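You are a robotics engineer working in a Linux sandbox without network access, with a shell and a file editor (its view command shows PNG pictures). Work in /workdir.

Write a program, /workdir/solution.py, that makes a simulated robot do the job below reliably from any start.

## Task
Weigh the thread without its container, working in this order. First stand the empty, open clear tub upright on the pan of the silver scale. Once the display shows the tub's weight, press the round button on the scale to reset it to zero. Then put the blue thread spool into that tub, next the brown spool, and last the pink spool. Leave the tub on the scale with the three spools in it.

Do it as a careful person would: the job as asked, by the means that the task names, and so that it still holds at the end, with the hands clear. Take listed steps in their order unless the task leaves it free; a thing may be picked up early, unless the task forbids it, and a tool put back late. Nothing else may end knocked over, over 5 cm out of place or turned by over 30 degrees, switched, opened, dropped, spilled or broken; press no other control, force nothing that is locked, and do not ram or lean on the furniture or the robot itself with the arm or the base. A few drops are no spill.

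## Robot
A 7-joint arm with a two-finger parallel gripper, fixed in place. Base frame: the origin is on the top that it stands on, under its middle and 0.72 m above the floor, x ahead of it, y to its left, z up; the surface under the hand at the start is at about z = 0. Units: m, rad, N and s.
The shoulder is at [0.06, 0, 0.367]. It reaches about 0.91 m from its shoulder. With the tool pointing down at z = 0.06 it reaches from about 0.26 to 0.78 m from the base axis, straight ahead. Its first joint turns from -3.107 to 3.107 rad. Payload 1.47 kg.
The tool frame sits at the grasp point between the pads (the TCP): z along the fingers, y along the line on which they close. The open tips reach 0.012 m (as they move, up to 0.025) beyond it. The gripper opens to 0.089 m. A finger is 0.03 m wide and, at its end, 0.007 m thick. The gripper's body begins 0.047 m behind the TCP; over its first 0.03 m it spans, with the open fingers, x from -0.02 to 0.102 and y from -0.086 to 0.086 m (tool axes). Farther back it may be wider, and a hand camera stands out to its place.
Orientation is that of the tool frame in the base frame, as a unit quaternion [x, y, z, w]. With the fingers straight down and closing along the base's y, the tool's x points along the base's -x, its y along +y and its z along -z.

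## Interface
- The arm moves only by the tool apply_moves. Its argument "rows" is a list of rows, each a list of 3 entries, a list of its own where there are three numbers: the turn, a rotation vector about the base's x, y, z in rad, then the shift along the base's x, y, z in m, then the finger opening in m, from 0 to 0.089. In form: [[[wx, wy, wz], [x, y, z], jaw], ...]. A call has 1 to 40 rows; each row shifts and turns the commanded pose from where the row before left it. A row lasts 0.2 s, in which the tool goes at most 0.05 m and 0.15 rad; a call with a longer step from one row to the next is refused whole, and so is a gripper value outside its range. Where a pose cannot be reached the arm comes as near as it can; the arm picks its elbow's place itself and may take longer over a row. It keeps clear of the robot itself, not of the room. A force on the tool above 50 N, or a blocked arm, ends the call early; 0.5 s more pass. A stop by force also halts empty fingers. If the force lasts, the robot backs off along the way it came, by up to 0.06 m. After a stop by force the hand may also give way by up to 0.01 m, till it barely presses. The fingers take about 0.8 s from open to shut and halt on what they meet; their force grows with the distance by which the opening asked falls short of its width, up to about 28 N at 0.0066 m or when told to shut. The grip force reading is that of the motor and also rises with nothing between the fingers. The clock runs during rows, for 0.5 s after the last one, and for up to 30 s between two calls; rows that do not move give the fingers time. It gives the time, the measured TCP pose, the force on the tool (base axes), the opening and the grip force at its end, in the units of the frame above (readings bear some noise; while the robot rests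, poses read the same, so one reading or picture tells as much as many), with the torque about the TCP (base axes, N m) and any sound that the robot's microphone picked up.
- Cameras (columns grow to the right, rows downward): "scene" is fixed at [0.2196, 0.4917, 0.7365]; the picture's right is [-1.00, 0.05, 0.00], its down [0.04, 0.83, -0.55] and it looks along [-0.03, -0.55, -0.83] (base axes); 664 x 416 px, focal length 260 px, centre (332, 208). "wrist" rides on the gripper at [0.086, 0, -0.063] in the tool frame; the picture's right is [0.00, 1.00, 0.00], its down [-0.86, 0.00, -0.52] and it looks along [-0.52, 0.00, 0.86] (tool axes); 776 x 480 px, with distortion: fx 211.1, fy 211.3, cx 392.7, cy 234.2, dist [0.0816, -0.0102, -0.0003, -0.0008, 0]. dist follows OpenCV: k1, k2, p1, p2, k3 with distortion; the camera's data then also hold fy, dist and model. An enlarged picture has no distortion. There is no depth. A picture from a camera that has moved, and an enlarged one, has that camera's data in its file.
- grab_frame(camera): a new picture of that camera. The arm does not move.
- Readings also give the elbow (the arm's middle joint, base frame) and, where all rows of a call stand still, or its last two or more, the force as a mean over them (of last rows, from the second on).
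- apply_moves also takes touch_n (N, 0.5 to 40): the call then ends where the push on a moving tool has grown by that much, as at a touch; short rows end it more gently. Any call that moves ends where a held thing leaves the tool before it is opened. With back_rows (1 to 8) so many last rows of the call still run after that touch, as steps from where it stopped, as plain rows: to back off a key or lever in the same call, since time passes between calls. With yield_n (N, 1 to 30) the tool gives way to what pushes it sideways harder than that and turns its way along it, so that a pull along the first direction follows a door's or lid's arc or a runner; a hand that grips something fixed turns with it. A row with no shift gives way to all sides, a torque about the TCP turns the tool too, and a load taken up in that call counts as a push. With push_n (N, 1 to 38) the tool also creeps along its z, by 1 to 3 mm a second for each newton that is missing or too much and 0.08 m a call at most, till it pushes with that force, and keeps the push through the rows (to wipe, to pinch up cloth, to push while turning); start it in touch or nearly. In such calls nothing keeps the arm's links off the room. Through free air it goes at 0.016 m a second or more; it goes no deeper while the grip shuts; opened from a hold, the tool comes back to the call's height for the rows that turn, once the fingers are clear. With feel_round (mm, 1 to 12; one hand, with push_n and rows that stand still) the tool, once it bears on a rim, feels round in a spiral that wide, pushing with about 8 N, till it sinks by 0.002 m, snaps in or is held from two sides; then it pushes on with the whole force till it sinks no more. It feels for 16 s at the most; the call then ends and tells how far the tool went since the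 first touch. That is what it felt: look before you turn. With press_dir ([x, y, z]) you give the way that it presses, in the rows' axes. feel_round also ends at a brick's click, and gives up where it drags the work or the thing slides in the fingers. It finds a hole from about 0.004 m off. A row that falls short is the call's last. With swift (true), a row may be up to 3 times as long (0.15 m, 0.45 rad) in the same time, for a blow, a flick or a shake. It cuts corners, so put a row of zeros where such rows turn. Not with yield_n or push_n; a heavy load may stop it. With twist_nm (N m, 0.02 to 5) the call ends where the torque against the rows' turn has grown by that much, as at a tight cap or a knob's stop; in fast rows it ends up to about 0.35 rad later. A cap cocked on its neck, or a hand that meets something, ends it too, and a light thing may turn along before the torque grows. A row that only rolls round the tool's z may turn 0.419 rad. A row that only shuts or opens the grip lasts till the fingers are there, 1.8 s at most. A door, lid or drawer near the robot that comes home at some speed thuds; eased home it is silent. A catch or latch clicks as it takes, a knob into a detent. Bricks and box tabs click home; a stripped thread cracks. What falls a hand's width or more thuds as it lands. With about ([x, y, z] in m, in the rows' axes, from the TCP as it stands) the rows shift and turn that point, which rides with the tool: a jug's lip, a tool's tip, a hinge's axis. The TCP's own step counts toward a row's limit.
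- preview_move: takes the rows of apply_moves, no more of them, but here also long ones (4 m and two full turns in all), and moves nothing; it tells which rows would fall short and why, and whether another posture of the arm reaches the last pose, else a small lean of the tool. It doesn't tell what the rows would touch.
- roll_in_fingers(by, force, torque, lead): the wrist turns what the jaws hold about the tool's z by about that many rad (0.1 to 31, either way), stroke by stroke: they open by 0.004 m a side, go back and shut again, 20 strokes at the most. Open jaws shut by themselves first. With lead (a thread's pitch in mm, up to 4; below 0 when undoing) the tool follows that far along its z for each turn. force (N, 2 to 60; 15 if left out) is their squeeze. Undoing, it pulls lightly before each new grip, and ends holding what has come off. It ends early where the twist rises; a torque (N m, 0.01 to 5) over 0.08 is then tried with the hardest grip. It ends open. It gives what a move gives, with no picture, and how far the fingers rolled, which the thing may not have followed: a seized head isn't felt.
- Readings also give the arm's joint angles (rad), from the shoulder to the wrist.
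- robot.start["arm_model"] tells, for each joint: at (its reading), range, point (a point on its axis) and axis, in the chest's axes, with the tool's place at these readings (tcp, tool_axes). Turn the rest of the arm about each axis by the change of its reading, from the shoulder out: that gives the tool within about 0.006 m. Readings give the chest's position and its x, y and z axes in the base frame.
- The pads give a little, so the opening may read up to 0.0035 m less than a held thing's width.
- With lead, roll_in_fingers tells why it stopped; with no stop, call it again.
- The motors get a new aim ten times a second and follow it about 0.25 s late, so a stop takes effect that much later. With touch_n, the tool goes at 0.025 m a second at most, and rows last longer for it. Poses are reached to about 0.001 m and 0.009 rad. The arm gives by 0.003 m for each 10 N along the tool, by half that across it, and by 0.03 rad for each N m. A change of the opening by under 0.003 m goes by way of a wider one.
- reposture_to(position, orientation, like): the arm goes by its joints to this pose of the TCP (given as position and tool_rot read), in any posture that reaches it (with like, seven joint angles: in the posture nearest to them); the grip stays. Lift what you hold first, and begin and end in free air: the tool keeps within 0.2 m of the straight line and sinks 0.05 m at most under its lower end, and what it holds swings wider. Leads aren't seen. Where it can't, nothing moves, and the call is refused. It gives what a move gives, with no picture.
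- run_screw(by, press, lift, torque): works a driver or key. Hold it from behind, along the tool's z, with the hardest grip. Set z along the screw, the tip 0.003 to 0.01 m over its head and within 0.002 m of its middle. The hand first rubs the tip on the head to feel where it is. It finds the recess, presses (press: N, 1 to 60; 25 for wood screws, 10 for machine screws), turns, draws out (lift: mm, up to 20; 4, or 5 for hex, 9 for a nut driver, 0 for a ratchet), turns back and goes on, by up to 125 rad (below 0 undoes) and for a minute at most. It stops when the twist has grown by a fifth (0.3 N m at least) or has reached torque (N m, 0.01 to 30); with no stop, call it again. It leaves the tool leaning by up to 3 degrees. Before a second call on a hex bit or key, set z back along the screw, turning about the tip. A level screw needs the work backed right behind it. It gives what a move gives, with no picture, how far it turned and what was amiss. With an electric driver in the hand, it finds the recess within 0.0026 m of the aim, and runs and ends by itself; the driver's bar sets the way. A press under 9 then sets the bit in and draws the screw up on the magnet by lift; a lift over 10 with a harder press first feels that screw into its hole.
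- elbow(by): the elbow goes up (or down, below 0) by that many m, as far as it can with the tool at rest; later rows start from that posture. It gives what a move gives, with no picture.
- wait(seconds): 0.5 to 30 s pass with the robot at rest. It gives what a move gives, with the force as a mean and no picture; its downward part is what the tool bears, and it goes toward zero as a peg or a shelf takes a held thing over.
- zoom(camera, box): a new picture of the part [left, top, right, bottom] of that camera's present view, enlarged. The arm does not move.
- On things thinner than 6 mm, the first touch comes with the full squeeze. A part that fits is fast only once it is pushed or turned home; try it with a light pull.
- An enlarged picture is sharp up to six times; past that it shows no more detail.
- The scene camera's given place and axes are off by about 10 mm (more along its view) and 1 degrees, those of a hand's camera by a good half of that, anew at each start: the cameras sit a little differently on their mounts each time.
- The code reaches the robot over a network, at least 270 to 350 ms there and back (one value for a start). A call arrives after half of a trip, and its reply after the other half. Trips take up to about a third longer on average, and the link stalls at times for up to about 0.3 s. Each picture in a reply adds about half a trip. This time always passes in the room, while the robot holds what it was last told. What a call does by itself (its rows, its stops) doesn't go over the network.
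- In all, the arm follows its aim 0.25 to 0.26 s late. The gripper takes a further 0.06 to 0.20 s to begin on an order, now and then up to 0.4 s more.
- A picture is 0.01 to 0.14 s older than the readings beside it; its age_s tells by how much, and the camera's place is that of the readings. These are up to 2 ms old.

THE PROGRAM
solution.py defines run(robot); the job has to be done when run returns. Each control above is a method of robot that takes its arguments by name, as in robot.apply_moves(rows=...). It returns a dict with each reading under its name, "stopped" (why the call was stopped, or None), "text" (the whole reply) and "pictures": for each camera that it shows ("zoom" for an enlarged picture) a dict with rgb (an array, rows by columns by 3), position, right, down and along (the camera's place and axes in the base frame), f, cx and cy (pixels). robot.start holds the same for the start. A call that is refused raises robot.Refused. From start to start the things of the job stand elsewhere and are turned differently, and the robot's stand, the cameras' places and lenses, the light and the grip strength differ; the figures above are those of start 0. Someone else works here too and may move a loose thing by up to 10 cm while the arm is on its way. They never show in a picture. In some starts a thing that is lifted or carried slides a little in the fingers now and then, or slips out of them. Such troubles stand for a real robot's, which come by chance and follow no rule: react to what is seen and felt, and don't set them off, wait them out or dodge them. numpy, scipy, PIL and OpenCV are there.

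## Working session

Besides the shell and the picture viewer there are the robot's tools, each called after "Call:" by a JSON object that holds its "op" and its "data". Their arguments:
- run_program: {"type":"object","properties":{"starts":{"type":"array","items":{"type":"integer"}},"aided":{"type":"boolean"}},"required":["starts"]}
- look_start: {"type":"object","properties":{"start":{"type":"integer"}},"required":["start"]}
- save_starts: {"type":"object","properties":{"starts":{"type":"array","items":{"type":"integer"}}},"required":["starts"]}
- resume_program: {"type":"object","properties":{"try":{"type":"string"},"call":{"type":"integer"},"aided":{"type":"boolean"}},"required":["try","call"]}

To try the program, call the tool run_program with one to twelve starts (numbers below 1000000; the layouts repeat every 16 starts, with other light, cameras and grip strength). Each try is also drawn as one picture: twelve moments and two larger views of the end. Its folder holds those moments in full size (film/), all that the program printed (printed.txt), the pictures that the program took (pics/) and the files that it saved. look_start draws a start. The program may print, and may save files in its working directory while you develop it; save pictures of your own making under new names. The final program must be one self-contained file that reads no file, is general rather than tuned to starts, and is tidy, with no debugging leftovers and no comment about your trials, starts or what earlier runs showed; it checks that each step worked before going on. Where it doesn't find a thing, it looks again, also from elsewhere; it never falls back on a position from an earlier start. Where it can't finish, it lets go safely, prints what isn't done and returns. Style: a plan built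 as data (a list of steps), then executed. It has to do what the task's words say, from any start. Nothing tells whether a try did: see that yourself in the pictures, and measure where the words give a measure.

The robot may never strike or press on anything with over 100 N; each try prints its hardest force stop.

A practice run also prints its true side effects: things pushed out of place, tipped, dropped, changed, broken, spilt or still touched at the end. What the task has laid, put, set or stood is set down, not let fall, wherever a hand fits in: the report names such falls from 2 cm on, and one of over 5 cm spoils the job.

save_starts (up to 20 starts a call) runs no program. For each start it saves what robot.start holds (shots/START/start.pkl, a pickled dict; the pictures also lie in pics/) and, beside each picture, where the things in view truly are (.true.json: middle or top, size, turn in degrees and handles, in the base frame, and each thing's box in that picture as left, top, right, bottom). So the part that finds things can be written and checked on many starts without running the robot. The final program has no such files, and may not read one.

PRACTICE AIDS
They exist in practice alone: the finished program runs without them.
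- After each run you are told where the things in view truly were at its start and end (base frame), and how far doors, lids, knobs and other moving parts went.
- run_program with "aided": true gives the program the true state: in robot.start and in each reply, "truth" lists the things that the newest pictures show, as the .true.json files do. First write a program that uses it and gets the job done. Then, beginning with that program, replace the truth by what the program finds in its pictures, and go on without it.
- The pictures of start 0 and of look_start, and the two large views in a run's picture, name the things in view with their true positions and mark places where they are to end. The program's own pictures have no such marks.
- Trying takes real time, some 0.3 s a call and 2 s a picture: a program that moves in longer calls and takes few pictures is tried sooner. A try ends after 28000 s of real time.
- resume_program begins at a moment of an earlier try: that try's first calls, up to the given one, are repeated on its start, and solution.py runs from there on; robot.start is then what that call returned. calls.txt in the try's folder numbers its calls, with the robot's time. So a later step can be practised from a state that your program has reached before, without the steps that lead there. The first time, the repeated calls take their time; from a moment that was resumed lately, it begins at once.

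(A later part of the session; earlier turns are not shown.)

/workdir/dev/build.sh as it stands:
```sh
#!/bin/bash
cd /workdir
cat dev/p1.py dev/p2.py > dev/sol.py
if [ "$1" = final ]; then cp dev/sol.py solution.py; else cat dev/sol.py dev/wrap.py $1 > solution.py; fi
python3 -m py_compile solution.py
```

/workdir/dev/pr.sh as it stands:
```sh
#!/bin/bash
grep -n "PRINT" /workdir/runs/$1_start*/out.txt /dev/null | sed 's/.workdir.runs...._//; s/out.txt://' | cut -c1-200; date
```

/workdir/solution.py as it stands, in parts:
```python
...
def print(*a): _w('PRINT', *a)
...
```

```bash
cd /workdir && sed -n 380,720p dev/p2.py
```

```text
            seeds.insert(0, self.things[colour].position)
        fits = []
        for seed in seeds:
            fits.append(fit_spool(views, colour, level(seed), (0.004, 0.004, 0.007), (0, 0, 0)))
            if fits[-1].sure:
                return fits[-1].pose
            fits += [fit_spool(views, colour, Pose(seed, turn(np.pi / 2 * unit(yaw))),
                               (0.005, 0.005, 0.01), (0, 0, 0.3)) for yaw in np.arange(4) * np.pi / 4]
            if best_of(fits).sure:
                return best_of(fits).pose
        fits += [fit_spool(views, colour, fit.pose, [0.004] * 3, [0.25] * 3) for fit in fits if fit.thread > 0.3]
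        return best_of(fits).pose if fits and best_of(fits).likely else None

    def inspect(self, name, point):
        """Look closely for a thing and its neighbours round a place; give the names of those seen."""
        half = 0.15
        views = self.look_from_above(point, half)
        at_tub = name == "tub" or apart(point, self.things["tub"].position) < 0.09
        found = {"tub": self.recognise_tub(views, point, half)} if at_tub else {}
        for colour in THREADS:
            near = colour in self.things and apart(self.things[colour].position, point) < half
            if colour == name or near and (at_tub or not self.in_tub(colour)):
                found[colour] = self.recognise_spool(colour, views, point, half)
        for other, pose in found.items():
            if pose is not None:
                self.note(other, pose)
        return {other for other, pose in found.items() if pose is not None}

    def sees(self, name, point):
        """Whether a thing is round this place; one seen well off the middle gets a second look."""
        if name not in self.inspect(name, point):
            return False
        found = self.things[name].position
        return apart(found, point) < 0.06 or name in self.inspect(name, found)

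    def confirmed(self, name, point):
        """Enlarge a doubtful match from the survey's places, as it might be on the furniture."""
        stations = [view.tool for view in self.overview if view.sample(view.valid, point[None, None])]
        views = []
        for tool in sorted(stations, key=lambda tool: apart(tool.position, point))[:2]:
            self.arm.travel(tool)
            views.append(self.arm.look_at(point, 0.1))
        if not views:
            return False
        if name == "tub":
            return self.recognise_tub(views, point, 0.05) is not None
        return self.recognise_spool(name, views, point, 0.05) is not None

    def locate(self, name):
        """Find a thing afresh: where it was last seen, else wherever a survey suggests."""
        if name in self.things:
            if self.sees(name, self.things[name].position):
                return
            self.overview = []
        if not self.overview:
            self.survey()
        for pose, score in self.suspects(name):
            if (score > CONVINCING or self.confirmed(name, pose.position)) and self.sees(name, pose.position):
                return
        self.overview = []
        raise Setback("it is not to be seen")

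    def follow(self, name):
        """Measure a thing again from where the hand is; give how far it is from its noted place."""
        last = self.things[name]
        if name == "tub":
            view = self.arm.look_at(last.point(0.02 * UP), 0.075)
            pose, score = fit_level([view], TUB_OUTLINE, last)
        else:
            view = self.arm.look_at(last.position, 0.04)
            pose, thread, contour = fit_spool([view], name, last, (0.002, 0.002, 0), (0, 0, 0.03))
            score = max(thread, contour)
            # One picture tells little about a spool's place along its own axis.
            pose = pose.shifted(-last.local(pose.position)[2] * last.axes[:, 2])
        if score < 0.55 or apart(pose.position, last.position) > 0.008:
            raise Setback("something is no longer where it was")
        self.things[name] = pose
        return pose.position - last.position

    def read_display(self):
        """The characters on the display; the same picture shows whether the scale has moved."""
        for side in (0.0, -0.07, 0.07, 0.0):
            view, = self.look_from_above(self.scale.point(PANEL), 0.075, TRAVEL_HEIGHT, [side])
            button, match = find_button(view, self.scale)
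            characters, _ = find_characters(view, button, self.scale.yaw)
            if match < 0.45 or apart(button, self.scale.point(BUTTON)) > 0.005:
                self.find_scale()
            elif len(characters) > 1:
                return characters
        raise Setback("the display cannot be read")

    def in_tub(self, colour):
        if colour not in self.things or "tub" not in self.things:
            return False
        local = self.things["tub"].local(self.things[colour].position)
        return box_distance(local, 0.046, 0.031, 0.01) < 0 and local[2] < TUB_HEIGHT

    def tub_on_pan(self):
        tub = self.things["tub"]
        foot = self.scale.local(tub.place(loop(0.046, 0.031, 0.01, (0, 0, 0), 32)[:, :3])) - PAN
        return tub.tilt < 0.1 and np.all(abs(foot) < (*PAN_HALF, 0.006))

    # Planning where the hand goes.

    def obstacles(self, but):
        found = [(scale_distance, self.scale), (button_distance, self.scale)]
        found += [(closed_tub_distance, pose) for pose in self.closed_tubs]
        return found + [(open_tub_distance if name == "tub" else spool_distance, pose)
                        for name, pose in self.things.items() if name != but]

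    def best_reachable(self, tools, costs):
        """The index of the cheapest pose that the arm can come down to."""
        costs = np.where(self.arm.slack(tools) > 0.002, costs, np.inf)
        for _ in range(10):
            i = np.argmin(costs)
            if not np.isfinite(costs[i]):
                break
            tool = tools.pick(i)
            if self.arm.reaches(self.arm.tool.raised_to(TRAVEL_HEIGHT), tool.raised_to(TRAVEL_HEIGHT), tool):
                return i
            costs += 0.3 * (abs(tools.axes - tool.axes).max((1, 2)) < 0.05)
            costs[i] = np.inf
        raise Setback("there is no free pose for the hand within reach")

    def pan_target(self):
        """Where the tub is to stand: the pan's middle, or a little nearer at the edge of reach."""
        middle = self.scale.point(PAN)
        if self.arm.least_pitch(middle + TUB_HEIGHT * UP) > 0:
            return middle - 0.008 * unit(self.arm.bearing(middle))
        return middle

    def tub_grasp(self):
        """A grasp across the tub's rim."""
        tub = self.things["tub"]
        least = self.arm.least_pitch(self.pan_target() + 0.03 * UP)
        tools, costs = [], []
        for flip, lean, along, z in product((0, np.pi), (0, 0.12, 0.25, 0.4, -0.15),
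                                            (0, -0.012, 0.012, -0.024, 0.024), (0.032, 0.042)):
            tool = tub @ Pose(np.array([along, 0, z]), tool_axes(flip, least + lean))
            twist = wrap(tool_angles(tool.axes)[0] - self.arm.bearing(tool.position))
            tools.append(tool)
            costs.append(0.2 * abs(twist) + 3 * abs(lean) + 20 * abs(along) + 30 * z)
        return self.roomiest(batch(tools), costs)

    def fallen_tub_grasp(self):
        """A grasp of base and rim at the upper side of the fallen tub."""
        tub = self.things["tub"]
        down = turn([-np.copysign(np.pi / 2, tub.axes[2, 1]), 0, 0])
        tools, costs = [], []
        for flip, along in product((0, np.pi), (0, -0.015, 0.015)):
            tool = tub @ Pose(down @ [along, 0, 0.035] + TUB_HEIGHT / 2 * UP, down @ tool_axes(flip, 0))
            twist = wrap(tool_angles(tool.axes)[0] - self.arm.bearing(tool.position))
            tools.append(tool)
            costs.append(0.2 * abs(twist) + 20 * abs(along))
        return self.roomiest(batch(tools), costs)

    def roomiest(self, tools, costs):
        free = room(*hand_spheres(tools, [WIDE_OPEN]), self.obstacles("tub"))
        return tools.pick(self.best_reachable(tools, costs + 300 * np.maximum(0.005 - free, 0)))

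    def spool_grasp(self, colour):
        """A grasp of the spool, and the opening with which to come down to it."""
        spool = self.things[colour]
        tools, costs = zip(*(self.standing_grasps(spool) if spool.tilt < 0.6 else self.lying_grasps(spool)))
        tools, openings = batch(tools), (0.052, SPOOL_RELEASE)
        obstacles = self.obstacles(colour)
        free = np.array([room(*hand_spheres(tools, (opening, SPOOL_GAP), (11, 6, 4)), obstacles)
                         for opening in openings])
        choice = np.argmax(np.minimum(free, 0.006) - [[0], [0.001]], axis=0)
        free = np.choose(choice, free)
        costs = costs + 100 * np.maximum(0.006 - free, 0) + 150 * np.maximum(0.007 - self.arm.slack(tools), 0)
        for blocked in self.blocked_grasps:
            alike = abs(tools.axes[..., 1] @ blocked.axes[:, 1]) > 0.95
            costs += 0.5 * (alike & (apart(tools.position, blocked.position) < 0.006))
        best = self.best_reachable(tools, np.where(free > 0.0005, costs + 0.1 * choice, np.inf))
        return tools.pick(best), openings[choice[best]]

    def standing_grasps(self, spool):
        """Grasps of the upper flange, with their costs."""
        arm, tub = self.arm, self.things["tub"].position
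        top = spool.position + (SPOOL_HALF - 0.002) * spool.axes[:, 2] * np.sign(spool.axes[2, 2])
        least = arm.least_pitch(tub + 0.031 * unit(arm.bearing(tub)) + 0.04 * UP)
        heading = arm.bearing(top)
        if spool.tilt > 0.1:
            heading += wrap(2 * (np.arctan2(spool.axes[1, 2], spool.axes[0, 2]) - heading)) / 2
        bites = ((0.0, 0.022), (0.0, 0.016), (0.004, 0.011), (0.008, 0.006))
        for twist, pitch, (side, depth) in product(np.radians([0, -30, 30, -60, 60, -90, 90]),
                                                   np.arange(least, PITCH_LIMITS[1], 0.05), bites):
            axes = tool_axes(heading + twist, pitch)
            tool = Pose(top - axes @ [side, 0, tip_reach(SPOOL_GAP) - depth], axes)
            yield tool, (0.2 + spool.tilt) * abs(twist) + pitch + (pitch > PITCH_IN_TUB) - 60 * depth

    def lying_grasps(self, spool):
        """Grasps across a lying spool, with costs that favour those which can stand it up."""
        low, high = PITCH_LIMITS
        axis = np.arctan2(spool.axes[1, 2], spool.axes[0, 2])
        for flip, pitch, roll in product((0, np.pi), np.linspace(low, high, 12), (0, -0.2, 0.2, -0.4, 0.4)):
            axes = tool_axes(axis + flip, pitch, roll)
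            along = spool.axes[:, 2] * np.cos(flip)
            corners = np.vstack(hand_parts(SPOOL_GAP)[:2]) - tip_reach(SPOOL_GAP) * UP
            depth = (SPOOL_RADIUS - 0.003 + (corners @ axes[2]).min()) / -axes[2, 2]
            twist = abs(wrap(axis + flip - self.arm.bearing(spool.position)))
            lean = np.pi / 2 - max(high - pitch, pitch - low)
            if depth < 0.001 or twist > 2.7:
                continue
            for shift in (0.012, 0.0):
                point = spool.position + shift * along * np.sign((low + high) / 2 - pitch)
                tool = Pose(point - axes[:, 2] * (tip_reach(SPOOL_GAP) - depth), axes)
                effort = 2 * lean + 0.2 * (pitch > 0) if lean < 0.3 else 2 + abs(pitch)
                yield tool, effort + 0.15 * twist + 3 * abs(roll) - 30 * shift

    def upright_pitch(self):
        """The pitch of the hand at which the held spool stands upright."""
        x, _, z = self.in_hand.axes[:, 2]
        middle = PITCH_LIMITS.mean()
        return middle + wrap(2 * (np.arctan2(x, -z) - middle)) / 2

    def tool_to_rest(self, spot, heading, pitch):
        """The tool's pose at which the held spool rests on this spot."""
        spool = Pose(np.zeros(3), tool_axes(heading, pitch)) @ self.in_hand
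        return Pose(spot + resting_height(spool) * UP - spool.position, tool_axes(heading, pitch))

    def room_in_tub(self, places, height=0.0):
        """The room that hand and held spool have at places (along, across, twist) in the tub."""
        spots, headings = zip(*[self.tub_spot(place) for place in places])
        spots = np.array(spots) + height * UP
        tools = batch([self.tool_to_rest(*pair, self.upright_pitch()) for pair in zip(spots, headings)])
        obstacles = self.obstacles(self.held)
        spools = [obstacle for obstacle in obstacles if obstacle[0] is spool_distance]
        skin = spots[:, None] + np.vstack([circle(SPOOL_RADIUS, z, 24)[:, :3] for z in (0.005, 0.014, 0.03)])
        return np.min([room(*hand_spheres(tools, (SPOOL_RELEASE, SPOOL_GAP)), obstacles),
                       room(skin, 0.0, obstacles), room(skin, 0.0012, spools)], axis=0)

    def tub_spot(self, place):
        """A place in the tub as a point of its floor and a heading of the hand."""
        tub = self.things["tub"]
        bearing = self.arm.bearing(tub.position)
        along, across, twist = place
        return tub.point([along, across, TUB_FLOOR]), bearing + wrap(2 * (tub.yaw - bearing)) / 2 + twist

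    def choose_places(self):
        """Where the held spool passes the rim, comes down and ends: the tub fills from one end."""
        others = [self.things["tub"].local(self.things[colour].position)[0]
                  for colour in THREADS if colour != self.held and self.in_tub(colour)]
        places = np.array(list(product(np.linspace(-0.032, 0.032, 33), np.linspace(-0.016, 0.016, 9),
                                       (0, -0.4, 0.4, -np.pi / 2, np.pi / 2))))
        down = places[np.argmax(self.room_in_tub(places) - abs(places) @ [0.001, 0.15, 0.004])]
        around = down + list(product(np.linspace(-0.006, 0.006, 13), (-0.004, 0, 0.004), [0]))
        entry = around[np.argmax(self.room_in_tub(around, 0.028) - abs(around - down) @ [0.1, 0.5, 0])]
        if len(others) == len(THREADS) - 1:
            return entry, down, down
        toward = np.mean(others) if others else self.things["tub"].local(self.arm.shoulder)[0]
        slide = down + np.outer(np.arange(0, 0.06, 0.0005), [np.sign(toward - down[0]), 0, 0])
        return entry, down, slide[np.argmax(self.room_in_tub(slide[1:]) < 0.0008)]

    def parking_pose(self, hold, size, opening):
        """The tool's pose for setting the held thing on a bare spot between things on the table.

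        hold(spot, twist) gives the pose for a spot and a twist of the hand, with its cost.
        """
        spots = TABLE_MAP[::7, ::7].reshape(-1, 3)
        sides = ConvexHull(self.on_table).equations
        inside = (spots[:, :2] @ sides[:, :2].T + sides[:, 2]).max(-1) < -0.005
        obstacles = self.obstacles(self.held)
        space = np.min([distance(pose.local(spots + 0.01 * UP)) for distance, pose in obstacles], axis=0)
        space = np.minimum(space, self.bare_around(spots) + 0.015)
        usable = inside & (space > 0.04) & (abs(self.arm.radius(spots) - 0.51) < 0.19)
        if not usable.any():
            raise Setback("there is no bare spot on the table")
        tools, costs = [], []
        for i, twist in product(np.flatnonzero(usable), np.radians([0, -45, 45, -90, 90])):
            tool, cost = hold(spots[i], twist)
            tools.append(tool)
            costs.append(cost + apart(spots[i], self.arm.tool.position) + 15 * max(size - space[i], 0))
        tools = batch(tools)
        centres, radii = hand_spheres(tools, [opening])
        free = room(centres, radii, obstacles)
        unknown = (np.maximum(self.bare_around(centres), centres[..., 2] - 2 * SPOOL_HALF) - radii).min(-1)
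        costs = costs + 100 * np.maximum(0.01 - free, 0) + 50 * np.maximum(0.015 - unknown, 0)
        return tools.pick(self.best_reachable(tools, np.where(free > 0.002, costs, np.inf)))

    # Handling things.

    def pick_up(self, name, grasp, opening, squeeze, width):
        """Come down round a thing, checking on the way that it is still there, and lift it."""
        arm = self.arm
        pose = self.things[name]
        if name == "tub":
            outline = pose.place(TUB_OUTLINE[:, :3])[:, 2]
            bottom, top = outline.min(), outline.max()
            carry, shut = TUB_CARRY, arm.grip_lightly
        else:
            bottom, top = pose.position[2] + resting_height(pose) * np.array([-1, 1])
            carry, shut = SPOOL_CARRY, arm.grip
        tips = grasp.place(np.vstack(hand_parts(opening)[:2]))[:, 2].min()
        arm.jaw = opening
        arm.travel(grasp.shifted((max(top, 2 * SPOOL_HALF) + 0.01 - tips) * UP))
        grasp = grasp.shifted(self.follow(name))
        arm.move(Pose(at_height(grasp.position, arm.tool.position[2]), grasp.axes))
        if arm.move(grasp, speed=SLOW, touch=2.5) and arm.tool.position[2] > grasp.position[2] + 0.003:
            self.blocked_grasps.append(grasp)
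            raise Setback("the hand met something on its way down")
        shift = self.follow(name)
        if np.linalg.norm(shift) > 0.002:
            arm.move(grasp.shifted(shift), speed=SLOW, touch=2.5)
        shut(squeeze)
        if not arm.holds() or abs(arm.gap - width) > 0.006:
            arm.release(opening)
            raise Setback("the fingers did not shut on it")
        arm.loaded = True
        self.held, self.taken_at = name, arm.tool
        self.in_hand = arm.tool.inverse() @ self.things[name]
        arm.move(arm.tool.shifted(max(carry - bottom, 0.02) * UP), speed=CARRY)

    def measure_in_hand(self):
        """See how the spool sits in the fingers now, since it may have slid."""
        tool = self.arm.tool
        expected = tool @ self.in_hand
        view = self.arm.look_at(expected.position, 0.04)
        spread = (0.005, 0.001, 0.005)
        slid = fit_spool([view], self.held, expected, spread, (0, 0, 0), tool.axes)
        swung = best_of(
            fit_spool([view], self.held, Pose(expected.position, turn(swing * tool.axes[:, 1]) @ expected.axes),
                      spread, (0, 0.15, 0), tool.axes) for swing in (0, -0.5, 0.5))
        if swung.sure and swung.score > slid.score + 0.12:
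            self.in_hand = tool.inverse() @ swung.pose
        elif slid.contour > 0.6 and np.linalg.norm(slid.pose.position - expected.position) > 0.003:
            self.in_hand = tool.inverse() @ slid.pose

    def touch_down(self, goal):
        """Lower what is held until it bears; give by how much it stays above the goal."""
        arm = self.arm
        near = goal.shifted(0.004 * UP)
        if arm.tool.position[2] < near.position[2] + 0.002 or not arm.move(near, speed=SLOW, touch=2.0):
            arm.move(goal.shifted(-0.025 * UP), speed=CREEP, touch=2.0)
        return arm.tool.position[2] - goal.position[2]

    def let_go(self, opening):
        arm = self.arm
        self.things[self.held] = arm.tool @ self.in_hand
        if self.things[self.held].tilt < 0.4:
```

```bash
cd /workdir && sed -n 720,1012p dev/p2.py
```

```text
        if self.things[self.held].tilt < 0.4:
            self.things[self.held] = level(self.things[self.held].position, self.things[self.held].yaw)
        self.held = None
        arm.release(opening)
        arm.move(arm.tool.raised_to(TRAVEL_HEIGHT), speed=GENTLE)

    def stand_on_table(self):
        """Set the held spool down on a bare spot, upright if the wrist allows, for a new grasp."""
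        arm = self.arm
        upright = self.upright_pitch()
        pitch = np.clip(upright, *PITCH_LIMITS)
        stands = abs(pitch - upright) < 0.38
        if not stands:
            pitch = upright - np.copysign(np.pi / 2, upright)

        def hold(spot, twist):
            cost = 0.1 * abs(twist) if stands else np.cos(twist) + 3 * abs(arm.radius(spot) - 0.48)
            return self.tool_to_rest(spot, arm.bearing(spot) + twist, pitch), cost

        goal = self.parking_pose(hold, 0.07, 0.052)
        arm.travel(goal.shifted(0.02 * UP), CARRY, max(arm.tool.position[2], goal.position[2] + SPOOL_CARRY))
        self.touch_down(goal)
        self.let_go(0.052)

    def right_tub(self):
        """Take up the tub from its side, and ease it onto its base on a bare spot."""
        arm = self.arm
        self.survey(SURVEYS[0])
        self.map_table()
        self.pick_up("tub", self.fallen_tub_grasp(), 0.062, TUB_HEIGHT - 0.0035, TUB_HEIGHT)
        side = -np.sign(self.in_hand.axes[2, 1])
        flip = 0.0 if self.in_hand.axes[0, 0] > 0 else np.pi
        edge = level([0.0, -0.031 * side, 0.0])
        tipped = edge @ Pose(np.zeros(3), turn([side * TUB_RIGHTS_ITSELF, 0, 0])) @ edge.inverse()

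        def hold(spot, twist):
            tub = level(spot, arm.bearing(spot) + flip + twist) @ tipped
            return tub @ self.in_hand.inverse(), 0.2 * abs(twist)

        goal = self.parking_pose(hold, 0.09, WIDE_OPEN)
        arm.travel(goal.shifted(0.02 * UP), CARRY, arm.tool.position[2])
        arm.move(goal, speed=SLOW, touch=2.0)
        arm.release(WIDE_OPEN)
        arm.move(arm.tool @ level(-0.04 * UP), speed=SLOW)
        self.let_go(WIDE_OPEN)

    def lower_into_tub(self):
        """Stand the held spool on the tub's floor; tell whether it sat in the hand well enough."""
        arm = self.arm

        def tool_at(place, height):
            pitch = np.clip(self.upright_pitch(), -PITCH_IN_TUB, PITCH_IN_TUB)
            spot, heading = self.tub_spot(place)
            least = arm.least_pitch(self.tool_to_rest(spot, heading, pitch).position)
            if least > 0:
                pitch = max(pitch, least - 0.03)
            return self.tool_to_rest(spot + height * UP, heading, pitch)

        tub = self.things["tub"]
        side = np.copysign(0.07, tub.local(arm.tool.position)[1])
        over = SPOOL_CARRY - tub.position[2] - TUB_FLOOR
        arm.move(tool_at((0, side, 0), over), speed=CARRY)
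        self.follow("tub")
        self.measure_in_hand()
        if abs(self.upright_pitch()) > PITCH_IN_TUB + 0.15:
            return False
        entry, down, end = self.choose_places()
        arm.move(tool_at((entry[0], side, entry[2]), over), tool_at((entry[0], side / 2, entry[2]), 0.051),
                 tool_at(entry, 0.047), speed=GENTLE)
        if arm.move(tool_at(entry, 0.032), tool_at(down, 0.014), tool_at(down, 0.005), speed=0.02, touch=2.0):
            self.measure_in_hand()
            if arm.tool.position[2] > tool_at(down, 0.008).position[2]:
                raise Setback("the spool met something above the tub's floor")
            arm.move(arm.tool.shifted(0.005 * UP), speed=SLOW)
        arm.move(tool_at(end, 0.004), speed=SLOW, touch=3.0)
        self.touch_down(tool_at(end, 0.0))
        self.let_go(SPOOL_RELEASE)
        return True

    def recover(self):
        """After a setback: put back what is still held, and rise clear with open fingers."""
        arm = self.arm
        if self.held and arm.holds():
            try:
                arm.travel(self.taken_at.shifted(0.025 * UP), CARRY)
                self.touch_down(self.taken_at)
            except Setback:
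                if arm.holds():
                    arm.move(Pose(at_height(arm.tool.position, 0.02), arm.tool.axes), speed=SLOW, touch=2.0)
            self.let_go(arm.gap + 0.014)
        elif self.held:
            self.things[self.held] = level(at_height(arm.tool.position, SPOOL_HALF))
            self.held = None
            arm.loaded = False
        arm.move(arm.tool.raised_to(TRAVEL_HEIGHT), speed=CARRY)
        arm.release(WIDE_OPEN)

    # The steps of the plan. Each raises a Setback unless it sees that it has worked.

    def find_scale(self):
        """Find the scale by its outline and button, and calibrate the camera on its panel."""
        self.survey()
        yaws = np.radians(np.arange(0, 360, 4))
        seeds = search_outline(self.overview, SCALE_OUTLINE, TABLE_MIDDLE + SCALE_HEIGHT * UP, TABLE_HALF, 0.003, yaws, 5)
        fits = sorted((fit_level(self.overview, SCALE_OUTLINE, seed) for seed in seeds), key=lambda fit: -fit[1])
        for side, (rough, score) in product((0.0, -0.08), fits[:3]):
            if score < 0.7 * fits[0][1] or abs(self.arm.bearing(rough.position)) > 1.5:
                continue
            nearer = rough.position - 0.02 * unit(self.arm.bearing(rough.position))
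            view, = self.look_from_above(nearer, 0.17, 0.2, [side])
            for scale in (rough, level(rough.position, rough.yaw + np.pi)):
                button, match = find_button(view, scale)
                if match > 0.5 and len(find_characters(view, button, scale.yaw)[0]) > 1:
                    return self.calibrate(scale.shifted(button - scale.point(BUTTON)), view)
        raise Setback("it is not to be seen")

    def calibrate(self, scale, first):
        arm = self.arm
        middle = scale.point(PANEL)
        views = [first]
        for twist, along, across, z in CALIBRATION_VIEWS:
            place = middle + turn((arm.bearing(middle) + twist) * UP) @ [along, across, 0]
            place = arm.polar(arm.bearing(place), np.clip(arm.radius(place), 0.3, 0.68), z)
            arm.travel(arm.outward(place, 0.0 if twist else 0.15, twist))
            views.append(arm.look_at(middle, 0.08))
        sightings = []
        for view in views:
            button, match = find_button(view, scale)
            characters, points = find_characters(view, button, scale.yaw)
            if match > 0.45 and len(characters) > 1 and view.sample(view.valid, points).all():
                marks = np.array([button, points[characters[0]].mean(0), points[characters[-1]].mean(0)])
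                sightings.append((view, marks, view.project(marks)))
        for count in range(len(sightings), 2, -1):
            mount, misfit = min(map(solve_mount, combinations(sightings, count)), key=lambda fit: fit[1])
            if misfit < 1.0:
                break
        else:
            raise Setback("too few pictures of its panel agree")
        arm.mount = mount
        for view in views + self.overview:
            view.remount(mount)
        scale = scale.shifted(find_button(sightings[-1][0], scale)[0] - scale.point(BUTTON))
        self.scale, _ = fit_level(views, SCALE_OUTLINE, scale)
        self.on_table += list(self.scale.place(SCALE_OUTLINE[:, :3])[:, :2])
        self.map_table()
        for colour in THREADS:
            for pose, score in self.suspects(colour)[:1]:
                if score > CONVINCING and colour not in self.things:
                    self.note(colour, level(at_height(pose.position, SPOOL_HALF)))

    def stand_tub(self):
        arm = self.arm
        self.locate("tub")
        if self.things["tub"].tilt > TUB_RIGHTS_ITSELF:
            self.right_tub()
            self.locate("tub")
        if self.things["tub"].tilt > TUB_RIGHTS_ITSELF:
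            raise Setback("the tub still lies on its side")
        self.pick_up("tub", self.tub_grasp(), WIDE_OPEN, TUB_SQUEEZE, 0.077)
        spot = self.pan_target()
        flip = 0.0 if self.in_hand.axes[0, 0] > 0 else np.pi
        goal = level(spot, arm.bearing(spot) + flip) @ self.in_hand.inverse()
        arm.travel(goal.shifted(0.02 * UP), CARRY, arm.tool.position[2])
        self.touch_down(goal)
        self.let_go(WIDE_OPEN)
        self.locate("tub")
        if not self.tub_on_pan():
            raise Setback("the tub does not stand on the pan")

    def await_weight(self):
        """Wait until the display shows the same weight, other than zero, twice running."""
        before = None
        for _ in range(5):
            characters = self.read_display()
            ink = np.any(characters, axis=0)
            steady = before is not None and (ink & before).sum() > 0.75 * (ink | before).sum()
            if steady and not shows_zero(characters):
                return
            before = ink
            self.arm.wait(0.8)
        raise Setback("the display shows no steady weight")

    def tare(self):
        arm = self.arm
        if self.presses and shows_zero(self.read_display()):
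            return
        button = self.scale.point(BUTTON)
        pitch = arm.least_pitch(button + 0.02 * UP)
        axes = arm.outward(button, pitch).axes
        lowest = [-0.01 if pitch > 0.04 else 0.0, 0.0, tip_reach(0.0)]
        touching = Pose(button - axes @ lowest, axes)
        arm.grip(0.0)
        arm.travel(touching.shifted(0.008 * UP))
        arm.move(touching.shifted(-0.007 * UP), speed=CREEP, touch=5.0 + min(self.presses, 3) * 2)
        self.presses += 1
        arm.move(arm.tool.raised_to(TRAVEL_HEIGHT))
        arm.grip(WIDE_OPEN)
        if not shows_zero(self.read_display()):
            raise Setback("the display does not show zero")

    def keep_tub_on_pan(self):
        self.locate("tub")
        if not self.tub_on_pan():
            self.read_display()
        if not self.tub_on_pan():
            self.stand_tub()

    def add_spool(self, colour):
        """Put a spool into the tub, by way of the table if it lies or needs a slanted grasp."""
        for _ in range(4):
            self.locate(colour)
            try:
                grasp, opening = self.spool_grasp(colour)
            except Setback:
                if self.in_tub(colour):
                    return
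                raise
            self.pick_up(colour, grasp, opening, SPOOL_SQUEEZE, SPOOL_GAP)
            if abs(self.upright_pitch()) <= PITCH_IN_TUB + 0.02 and self.lower_into_tub():
                if colour in self.inspect(colour, self.things["tub"].position) and self.in_tub(colour):
                    return
                raise Setback("the spool is not seen in the tub")
            self.measure_in_hand()
            self.stand_on_table()
            self.arm.release(WIDE_OPEN)
            if self.arm.twisted():
                self.arm.untwist()
        raise Setback("the spool would not stand upright")

    def check_result(self):
        """See the tub on the pan with all spools in it, and a weight on the display."""
        seen = self.inspect("tub", self.things["tub"].position)
        if "tub" not in seen or not self.tub_on_pan():
            raise Setback("the tub is not on the pan")
        for colour in THREADS:
            if colour not in seen:
                self.locate(colour)
            if not self.in_tub(colour):
                self.add_spool(colour)
        if shows_zero(self.read_display()):
            raise Setback("the display shows no weight")

    def attempt(self, step):
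        """Carry out a step, trying again after setbacks; tell whether it got done."""
        for attempt in range(step.attempts):
            try:
                if attempt:
                    self.recover()
                if self.arm.twisted() or attempt % 3 == 2:
                    self.arm.untwist()
                if attempt and step.needs_tub:
                    self.keep_tub_on_pan()
                step.action(self, *step.arguments)
                return True
            except (Setback, self.arm.robot.Refused) as setback:
                print(f"{step.name}: {setback}")
        return False

    def withdraw(self):
        try:
            self.recover()
            self.arm.move(self.arm.tool.raised_to(0.22))
        except (Setback, self.arm.robot.Refused) as setback:
            print(f"withdraw the hand: {setback}")


class Step(NamedTuple):
    name: str
    action: object
    arguments: tuple = ()
    attempts: int = 3
    needs_tub: bool = True


PLAN = [
    Step("find the scale", Job.find_scale, attempts=4, needs_tub=False),
    Step("stand the tub on the pan", Job.stand_tub, attempts=12, needs_tub=False),
    Step("wait for the tub's weight", Job.await_weight),
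    Step("reset the scale to zero", Job.tare, attempts=4),
    Step("put the blue spool into the tub", Job.add_spool, ("blue",), attempts=16),
    Step("put the brown spool into the tub", Job.add_spool, ("brown",), attempts=16),
    Step("put the pink spool into the tub", Job.add_spool, ("pink",), attempts=16),
    Step("check the result", Job.check_result, attempts=2),
]


def run(robot):
    job = Job(robot)
    for index, step in enumerate(PLAN):
        if not job.attempt(step):
            print("Not done:", "; ".join(left.name for left in PLAN[index:]))
            break
    job.withdraw()
```

```bash
cd /workdir && bash dev/build.sh final && awk 'length>110 {print FILENAME": "FNR": "length": "$0}' dev/p1.py dev/p2.py; python3 -m pyflakes solution.py 2>&1 | head; python3 - <<'E'
import re,ast
src=open('solution.py').read()
t=ast.parse(src)
names=set()
for n in ast.walk(t):
    if isinstance(n,(ast.FunctionDef,ast.ClassDef)): names.add(n.name)
    if isinstance(n,ast.Name) and isinstance(n.ctx,ast.Store): names.add(n.id)
    if isinstance(n,ast.Attribute) and isinstance(n.ctx,ast.Store): names.add(n.attr)
for n in sorted(names):
    if len(re.findall(r'\b'+n+r'\b',src))<2: print('unused',n)
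E
ls runs/022_start11 runs/022_start11/film; bash dev/pr.sh 022 | head -60
```

```text
dev/p1.py: 146: 111:     *[row for radius, z in ((SPOOL_RADIUS, FLANGE), (THREAD_RADIUS, -THREAD_HALF), (SPOOL_RADIUS, -SPOOL_HALF))
dev/p2.py: 329: 116:             arm.travel(arm.outward(arm.polar(arm.bearing(point) + side / min(radius, 0.42), radius, height), pitch))
dev/p2.py: 356: 119:                 for seed in search_outline(views, TUB_OUTLINE, at_height(centre, z), half + 0.05, 0.0015, TUB_YAWS, 3)]
dev/p2.py: 390: 113:         fits += [fit_spool(views, colour, fit.pose, [0.004] * 3, [0.25] * 3) for fit in fits if fit.thread > 0.3]
dev/p2.py: 702: 112:             fit_spool([view], self.held, Pose(expected.position, turn(swing * tool.axes[:, 1]) @ expected.axes),
dev/p2.py: 823: 122:         seeds = search_outline(self.overview, SCALE_OUTLINE, TABLE_MIDDLE + SCALE_HEIGHT * UP, TABLE_HALF, 0.003, yaws, 5)
dev/p2.py: 824: 113:         fits = sorted((fit_level(self.overview, SCALE_OUTLINE, seed) for seed in seeds), key=lambda fit: -fit[1])
python3.13: No module named pyflakes
unused __matmul__
unused run
runs/022_start11:
calls.txt
film
film.png
log.pkl
out.txt
pics
printed.txt
solution.py

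runs/022_start11/film:
00_0s.png
01_30s.png
02_60s.png
03_87s.png
04_114s.png
05_148s.png
06_200s.png
07_257s.png
08_328s.png
09_406s.png
10_509s.png
11_605s.png
start10/74:PRINT emulated slip tub
start10/76:PRINT stand the tub on the pan: it slipped out of the fingers
start10/214:PRINT emulated slip brown
start10/269:PRINT emulated slip pink
start10/271:PRINT put the pink spool into the tub: it slipped out of the fingers
start11/66:PRINT stand the tub on the pan: something is no longer where it was
start11/102:PRINT emulated slip tub
start11/104:PRINT stand the tub on the pan: it slipped out of the fingers
start11/216:PRINT emulated slip blue
start11/218:PRINT put the blue spool into the tub: it slipped out of the fingers
start11/388:PRINT emulated slip brown
start11/390:PRINT put the brown spool into the tub: it slipped out of the fingers
start12/125:PRINT emulated slip blue
start12/127:PRINT put the blue spool into the tub: it slipped out of the fingers
start12/238:PRINT emulated slip brown
start14/75:PRINT emulated slip tub
start14/77:PRINT stand the tub on the pan: it slipped out of the fingers
start14/156:PRINT emulated slip blue
start14/158:PRINT put the blue spool into the tub: it slipped out of the fingers
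start14/237:PRINT emulated slip brown
start14/239:PRINT put the brown spool into the tub: it slipped out of the fingers
start14/334:PRINT emulated slip pink
start14/336:PRINT put the pink spool into the tub: it slipped out of the fingers
start15/74:PRINT emulated slip tub
start15/76:PRINT stand the tub on the pan: it slipped out of the fingers
start15/200:PRINT emulated slip brown
start15/202:PRINT put the brown spool into the tub: it slipped out of the fingers
start15/300:PRINT emulated slip pink
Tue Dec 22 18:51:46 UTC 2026
```

```bash
cd /workdir && cat dev/wrap.py | head -80; grep -n -i "tub" runs/022_start11/out.txt | cut -c1-220 | head -90
```

```text
# ---- development logging
import pickle as _pk, time as _tm, traceback as _tb, builtins as _bi
np.set_printoptions(precision=4, suppress=True, linewidth=200)
_OUT = open('out.txt', 'w'); _LOG = []; _T = {'truth': []}
def _w(*a): _OUT.write(' '.join(str(x) for x in a) + '\n'); _OUT.flush()
def print(*a): _w('PRINT', *a)
def _s(x):
    if isinstance(x, Pose): return f'<{x.position} y{np.degrees(x.yaw):.0f} t{np.degrees(x.tilt):.0f}>' if x.position.ndim == 1 else '<batch>'
    if isinstance(x, (tuple, list)): return '(' + ', '.join(_s(i) for i in x[:5]) + ')'
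    if isinstance(x, np.ndarray): return str(x) if x.size < 8 else f'arr{x.shape}'
    if isinstance(x, (float, np.floating)): return f'{x:.3f}'
    if isinstance(x, View): return f'V{getattr(x, "idx", "")}'
    return '' if isinstance(x, (Job, Arm)) else str(x)[:80]
def _err(p, tub):
    c = [t for t in _T['truth'] if t['name'] == ('sorting tub' if tub else 'thread spool')]
    if not c or p is None: return ''
    q = p.point(0.02 * UP) if tub else p.position
    t = min(c, key=lambda t: np.linalg.norm(q - t['centre']))
    return f"ERR {((q - t['centre']) * 1000).round(1)} tilt {t['tilt']}"
def _trace(owner, name, extra=None):
    f = owner[name] if isinstance(owner, dict) else getattr(owner, name)
    def g(*a, **k):
        t0 = _tm.process_time()
        try: r = f(*a, **k)
        except Setback as e: _w(' !', name, e); raise
        _w(' #', name, _s([x for x in a if not isinstance(x, (Job, Arm))][:3]), '->', _s(r), extra(a, r) if extra else '', f'{_tm.process_time() - t0:.1f}s'); return r
    if isinstance(owner, dict): owner[name] = g
    else: setattr(owner, name, g)
for _n in ('fit_level', 'fit_leaning_tub', 'fit_fallen_tub', 'fit_spool', 'find_button', 'shows_zero'): _trace(globals(), _n)
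for _n in ('suspects', 'choose_places', 'touch_down', 'spool_grasp', 'tub_grasp', 'parking_pose', 'confirmed', 'fallen_tub_grasp', 'stand_on_table', 'attempt', 'inspect'): _trace(Job, _n)
_trace(Job, 'recognise_tub', lambda a, r: _err(r, True)); _trace(Job, 'recognise_spool', lambda a, r: _err(r, False))
_trace(Job, 'follow', lambda a, r: _err(a[0].things[a[1]], a[1] == 'tub'))
_trace(Job, 'measure_in_hand', lambda a, r: _s(a[0].in_hand) + _err(a[0].arm.tool @ a[0].in_hand, False))
_view = Arm.view
def _v(self, picture):
    v = _view(self, picture); v.idx = len(_LOG)
    _LOG.append(dict(tag='/'.join(f.name for f in _tb.extract_stack()[-6:-1] if f.name != 'g'), pic=dict(picture, rgb=cv2.imencode('.png', picture['rgb'])[1]), truth=_T['truth'], pose=tuple(self.tool), gap=self.gap, mount=self.mount))
    return v
Arm.view = _v
class _Robot:
    def __init__(self, r): self.r = r; self.start = r.start; self.Refused = r.Refused
    def __getattr__(self, n):
        def f(**k):
            r = getattr(self.r, n)(**k)
            if r.get('pictures') and 'truth' in r: _T['truth'] = r['truth']
            if 'position' in r: _w(n[:5], r['t'], len(k.get('rows', [])), k.get('touch_n', ''), r['position'], np.degrees(tool_angles(Rotation.from_quat(r['tool_rot']).as_matrix())).round(), r['finger_gap'], r['grasp_force'], np.round(r['joint angles'], 1), (r['stopped'] or '')[:50], [(a, r[a]) for a in r if a not in self.start and a != 'truth' and not a.startswith(('joints allow', 'stopped', 'mean f'))] or '')
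            elif n == 'preview_move': _w('preview', r['text'][:200])
            return r
        return f
_run = run
def run(robot):
    try: _run(_Robot(robot))
    finally: _pk.dump(_LOG, open('log.pkl', 'wb'))
49: # suspects (tub) -> ((<[ 0.3229 -0.2394  0.    ] y94 t0>, 1.021), (<[0.2549 0.0863 0.    ] y144 t0>, 0.718), (<[0.2657 0.0782 0.018 ] y143 t0>, 0.512), (<[ 0.347  -0.4482  0.    ] y46 t0>, 0.449))  3.2s
59: # recognise_tub ((V11, V12), [ 0.3229 -0.2394  0.    ], 0.150) -> <[ 0.3228 -0.2392  0.    ] y94 t0> ERR [ 0.8 -0.2 -0. ] tilt 0 0.8s
60: # inspect (tub, [ 0.3229 -0.2394  0.    ]) -> {'tub'}  0.9s
62: # tub_grasp () -> <[ 0.3228 -0.2392  0.032 ] y-86 t0>  0.0s
66:PRINT stand the tub on the pan: something is no longer where it was
77: # recognise_tub ((V14, V15), [ 0.3228 -0.2392  0.    ], 0.150) -> <[ 0.355  -0.1867  0.    ] y99 t0> ERR [1.  0.3 0. ] tilt 0 0.8s
78: # inspect (tub, [ 0.3228 -0.2392  0.    ]) -> {'tub'}  0.8s
88: # recognise_tub ((V16, V17), [ 0.355  -0.1867  0.    ], 0.150) -> <[ 0.3549 -0.1869  0.    ] y99 t0> ERR [0.9 0.1 0. ] tilt 0 0.7s
89: # inspect (tub, [ 0.355  -0.1867  0.    ]) -> {'tub'}  0.8s
91: # tub_grasp () -> <[ 0.3549 -0.1869  0.032 ] y-81 t0>  0.0s
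94: # follow (tub) -> [-0.0001  0.0011  0.    ] ERR [ 0.9  1.2 -0. ] tilt 0 0.1s
98: # follow (tub) -> [-0.0002 -0.0012  0.    ] ERR [ 0.7 -0.  -0. ] tilt 0 0.1s
102:PRINT emulated slip tub
104:PRINT stand the tub on the pan: it slipped out of the fingers
120: # recognise_tub ((V20, V21), [0.4025 0.1116 0.0215], 0.150) -> <[0.4108 0.0629 0.    ] y169 t0> ERR [0.8 0.9 0. ] tilt 0 0.7s
142: # inspect (tub, [0.4025 0.1116 0.0215]) -> {'pink', 'tub'}  2.3s
144: # tub_grasp () -> <[0.4108 0.0629 0.032 ] y-11 t0>  0.0s
147: # follow (tub) -> [-0.     -0.0014  0.    ] ERR [ 0.8 -0.6 -0. ] tilt 0 0.1s
151: # follow (tub) -> [0.0001 0.0008 0.    ] ERR [ 0.9  0.3 -0. ] tilt 0 0.1s
169: # recognise_tub ((V24, V25), [0.3328 0.2466 0.0181], 0.150) -> <[0.3331 0.246  0.018 ] y41 t0> ERR [0.1 1.  0. ] tilt 0 0.8s
170: # inspect (tub, [0.3328 0.2466 0.0181]) -> {'tub'}  0.8s
171: # attempt ((stand the tub on the pan, <function Job.stand_tub at 0x7f6fe2260b80>, (), 12, False)) -> True  9.3s
178: # attempt ((wait for the tub's weight, <function Job.await_weight at 0x7f6fe2260c20>, (), 3, True)) -> True  0.1s
208: # follow (tub) -> [-0.0006 -0.0006  0.    ] ERR [-0.5  0.4  0. ] tilt 0 0.1s
218:PRINT put the blue spool into the tub: it slipped out of the fingers
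230: # recognise_tub ((V35, V36), [0.3325 0.2454 0.018 ], 0.150) -> <[0.3504 0.2242 0.018 ] y49 t0> ERR [ 0.4  1.2 -0. ] tilt 0 0.7s
237: # inspect (tub, [0.3325 0.2454 0.018 ]) -> {'blue', 'tub'}  1.3s
247: # recognise_tub ((V37, V38), [0.3557 0.2164 0.0345], 0.150) -> <[0.3504 0.2243 0.018 ] y48 t0> ERR [ 0.4  1.3 -0. ] tilt 0 0.8s
254: # inspect (blue, [0.3557 0.2164 0.0345]) -> {'blue', 'tub'}  1.5s
343: # follow (tub) -> [ 0.0002 -0.0012  0.    ] ERR [-0.4  0.  -0. ] tilt 0 0.1s
366: # recognise_tub ((V53, V54), [0.3506 0.223  0.018 ], 0.150) -> <[0.3502 0.2233 0.018 ] y48 t0> ERR [ 0.2  1.3 -0. ] tilt 0 0.8s
369: # inspect (blue, [0.3506 0.223  0.018 ]) -> {'blue', 'tub'}  1.1s
370: # attempt ((put the blue spool into the tub, <function Job.add_spool at 0x7f6fe2260e00>, (blue), 16, True)) -> True  9.4s
390:PRINT put the brown spool into the tub: it slipped out of the fingers
402: # recognise_tub ((V59, V60), [0.3502 0.2233 0.018 ], 0.150) -> <[0.3501 0.2232 0.018 ] y48 t0> ERR [ 0.1  1.2 -0. ] tilt 0 0.8s
405: # inspect (tub, [0.3502 0.2233 0.018 ]) -> {'blue', 'tub'}  1.0s
516: # follow (tub) -> [ 0.0017 -0.0011  0.    ] ERR [ 1.7  0.2 -0. ] tilt 0 0.1s
539: # recognise_tub ((V79, V80), [0.3517 0.2222 0.018 ], 0.150) -> <[0.35   0.2234 0.018 ] y48 t0> ERR [ 0.   1.4 -0. ] tilt 0 0.7s
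544: # inspect (brown, [0.3517 0.2222 0.018 ]) -> {'brown', 'blue', 'tub'}  1.0s
545: # attempt ((put the brown spool into the tub, <function Job.add_spool at 0x7f6fe2260e00>, (brown), 16, True)) -> True  8.7s
564: # follow (tub) -> [ 0.0017 -0.0012  0.    ] ERR [ 1.7  0.2 -0. ] tilt 0 0.1s
587: # recognise_tub ((V87, V88), [0.3517 0.2222 0.018 ], 0.150) -> <[0.3501 0.2233 0.018 ] y48 t0> ERR [ 0.1  1.3 -0. ] tilt 0 0.8s
594: # inspect (pink, [0.3517 0.2222 0.018 ]) -> {'pink', 'brown', 'blue', 'tub'}  1.2s
595: # attempt ((put the pink spool into the tub, <function Job.add_spool at 0x7f6fe2260e00>, (pink), 16, True)) -> True  2.9s
605: # recognise_tub ((V89, V90), [0.3501 0.2233 0.018 ], 0.150) -> <[0.3501 0.2234 0.018 ] y48 t0> ERR [ 0.1  1.4 -0. ] tilt 0 0.7s
612: # inspect (tub, [0.3501 0.2233 0.018 ]) -> {'pink', 'brown', 'blue', 'tub'}  1.1s
```

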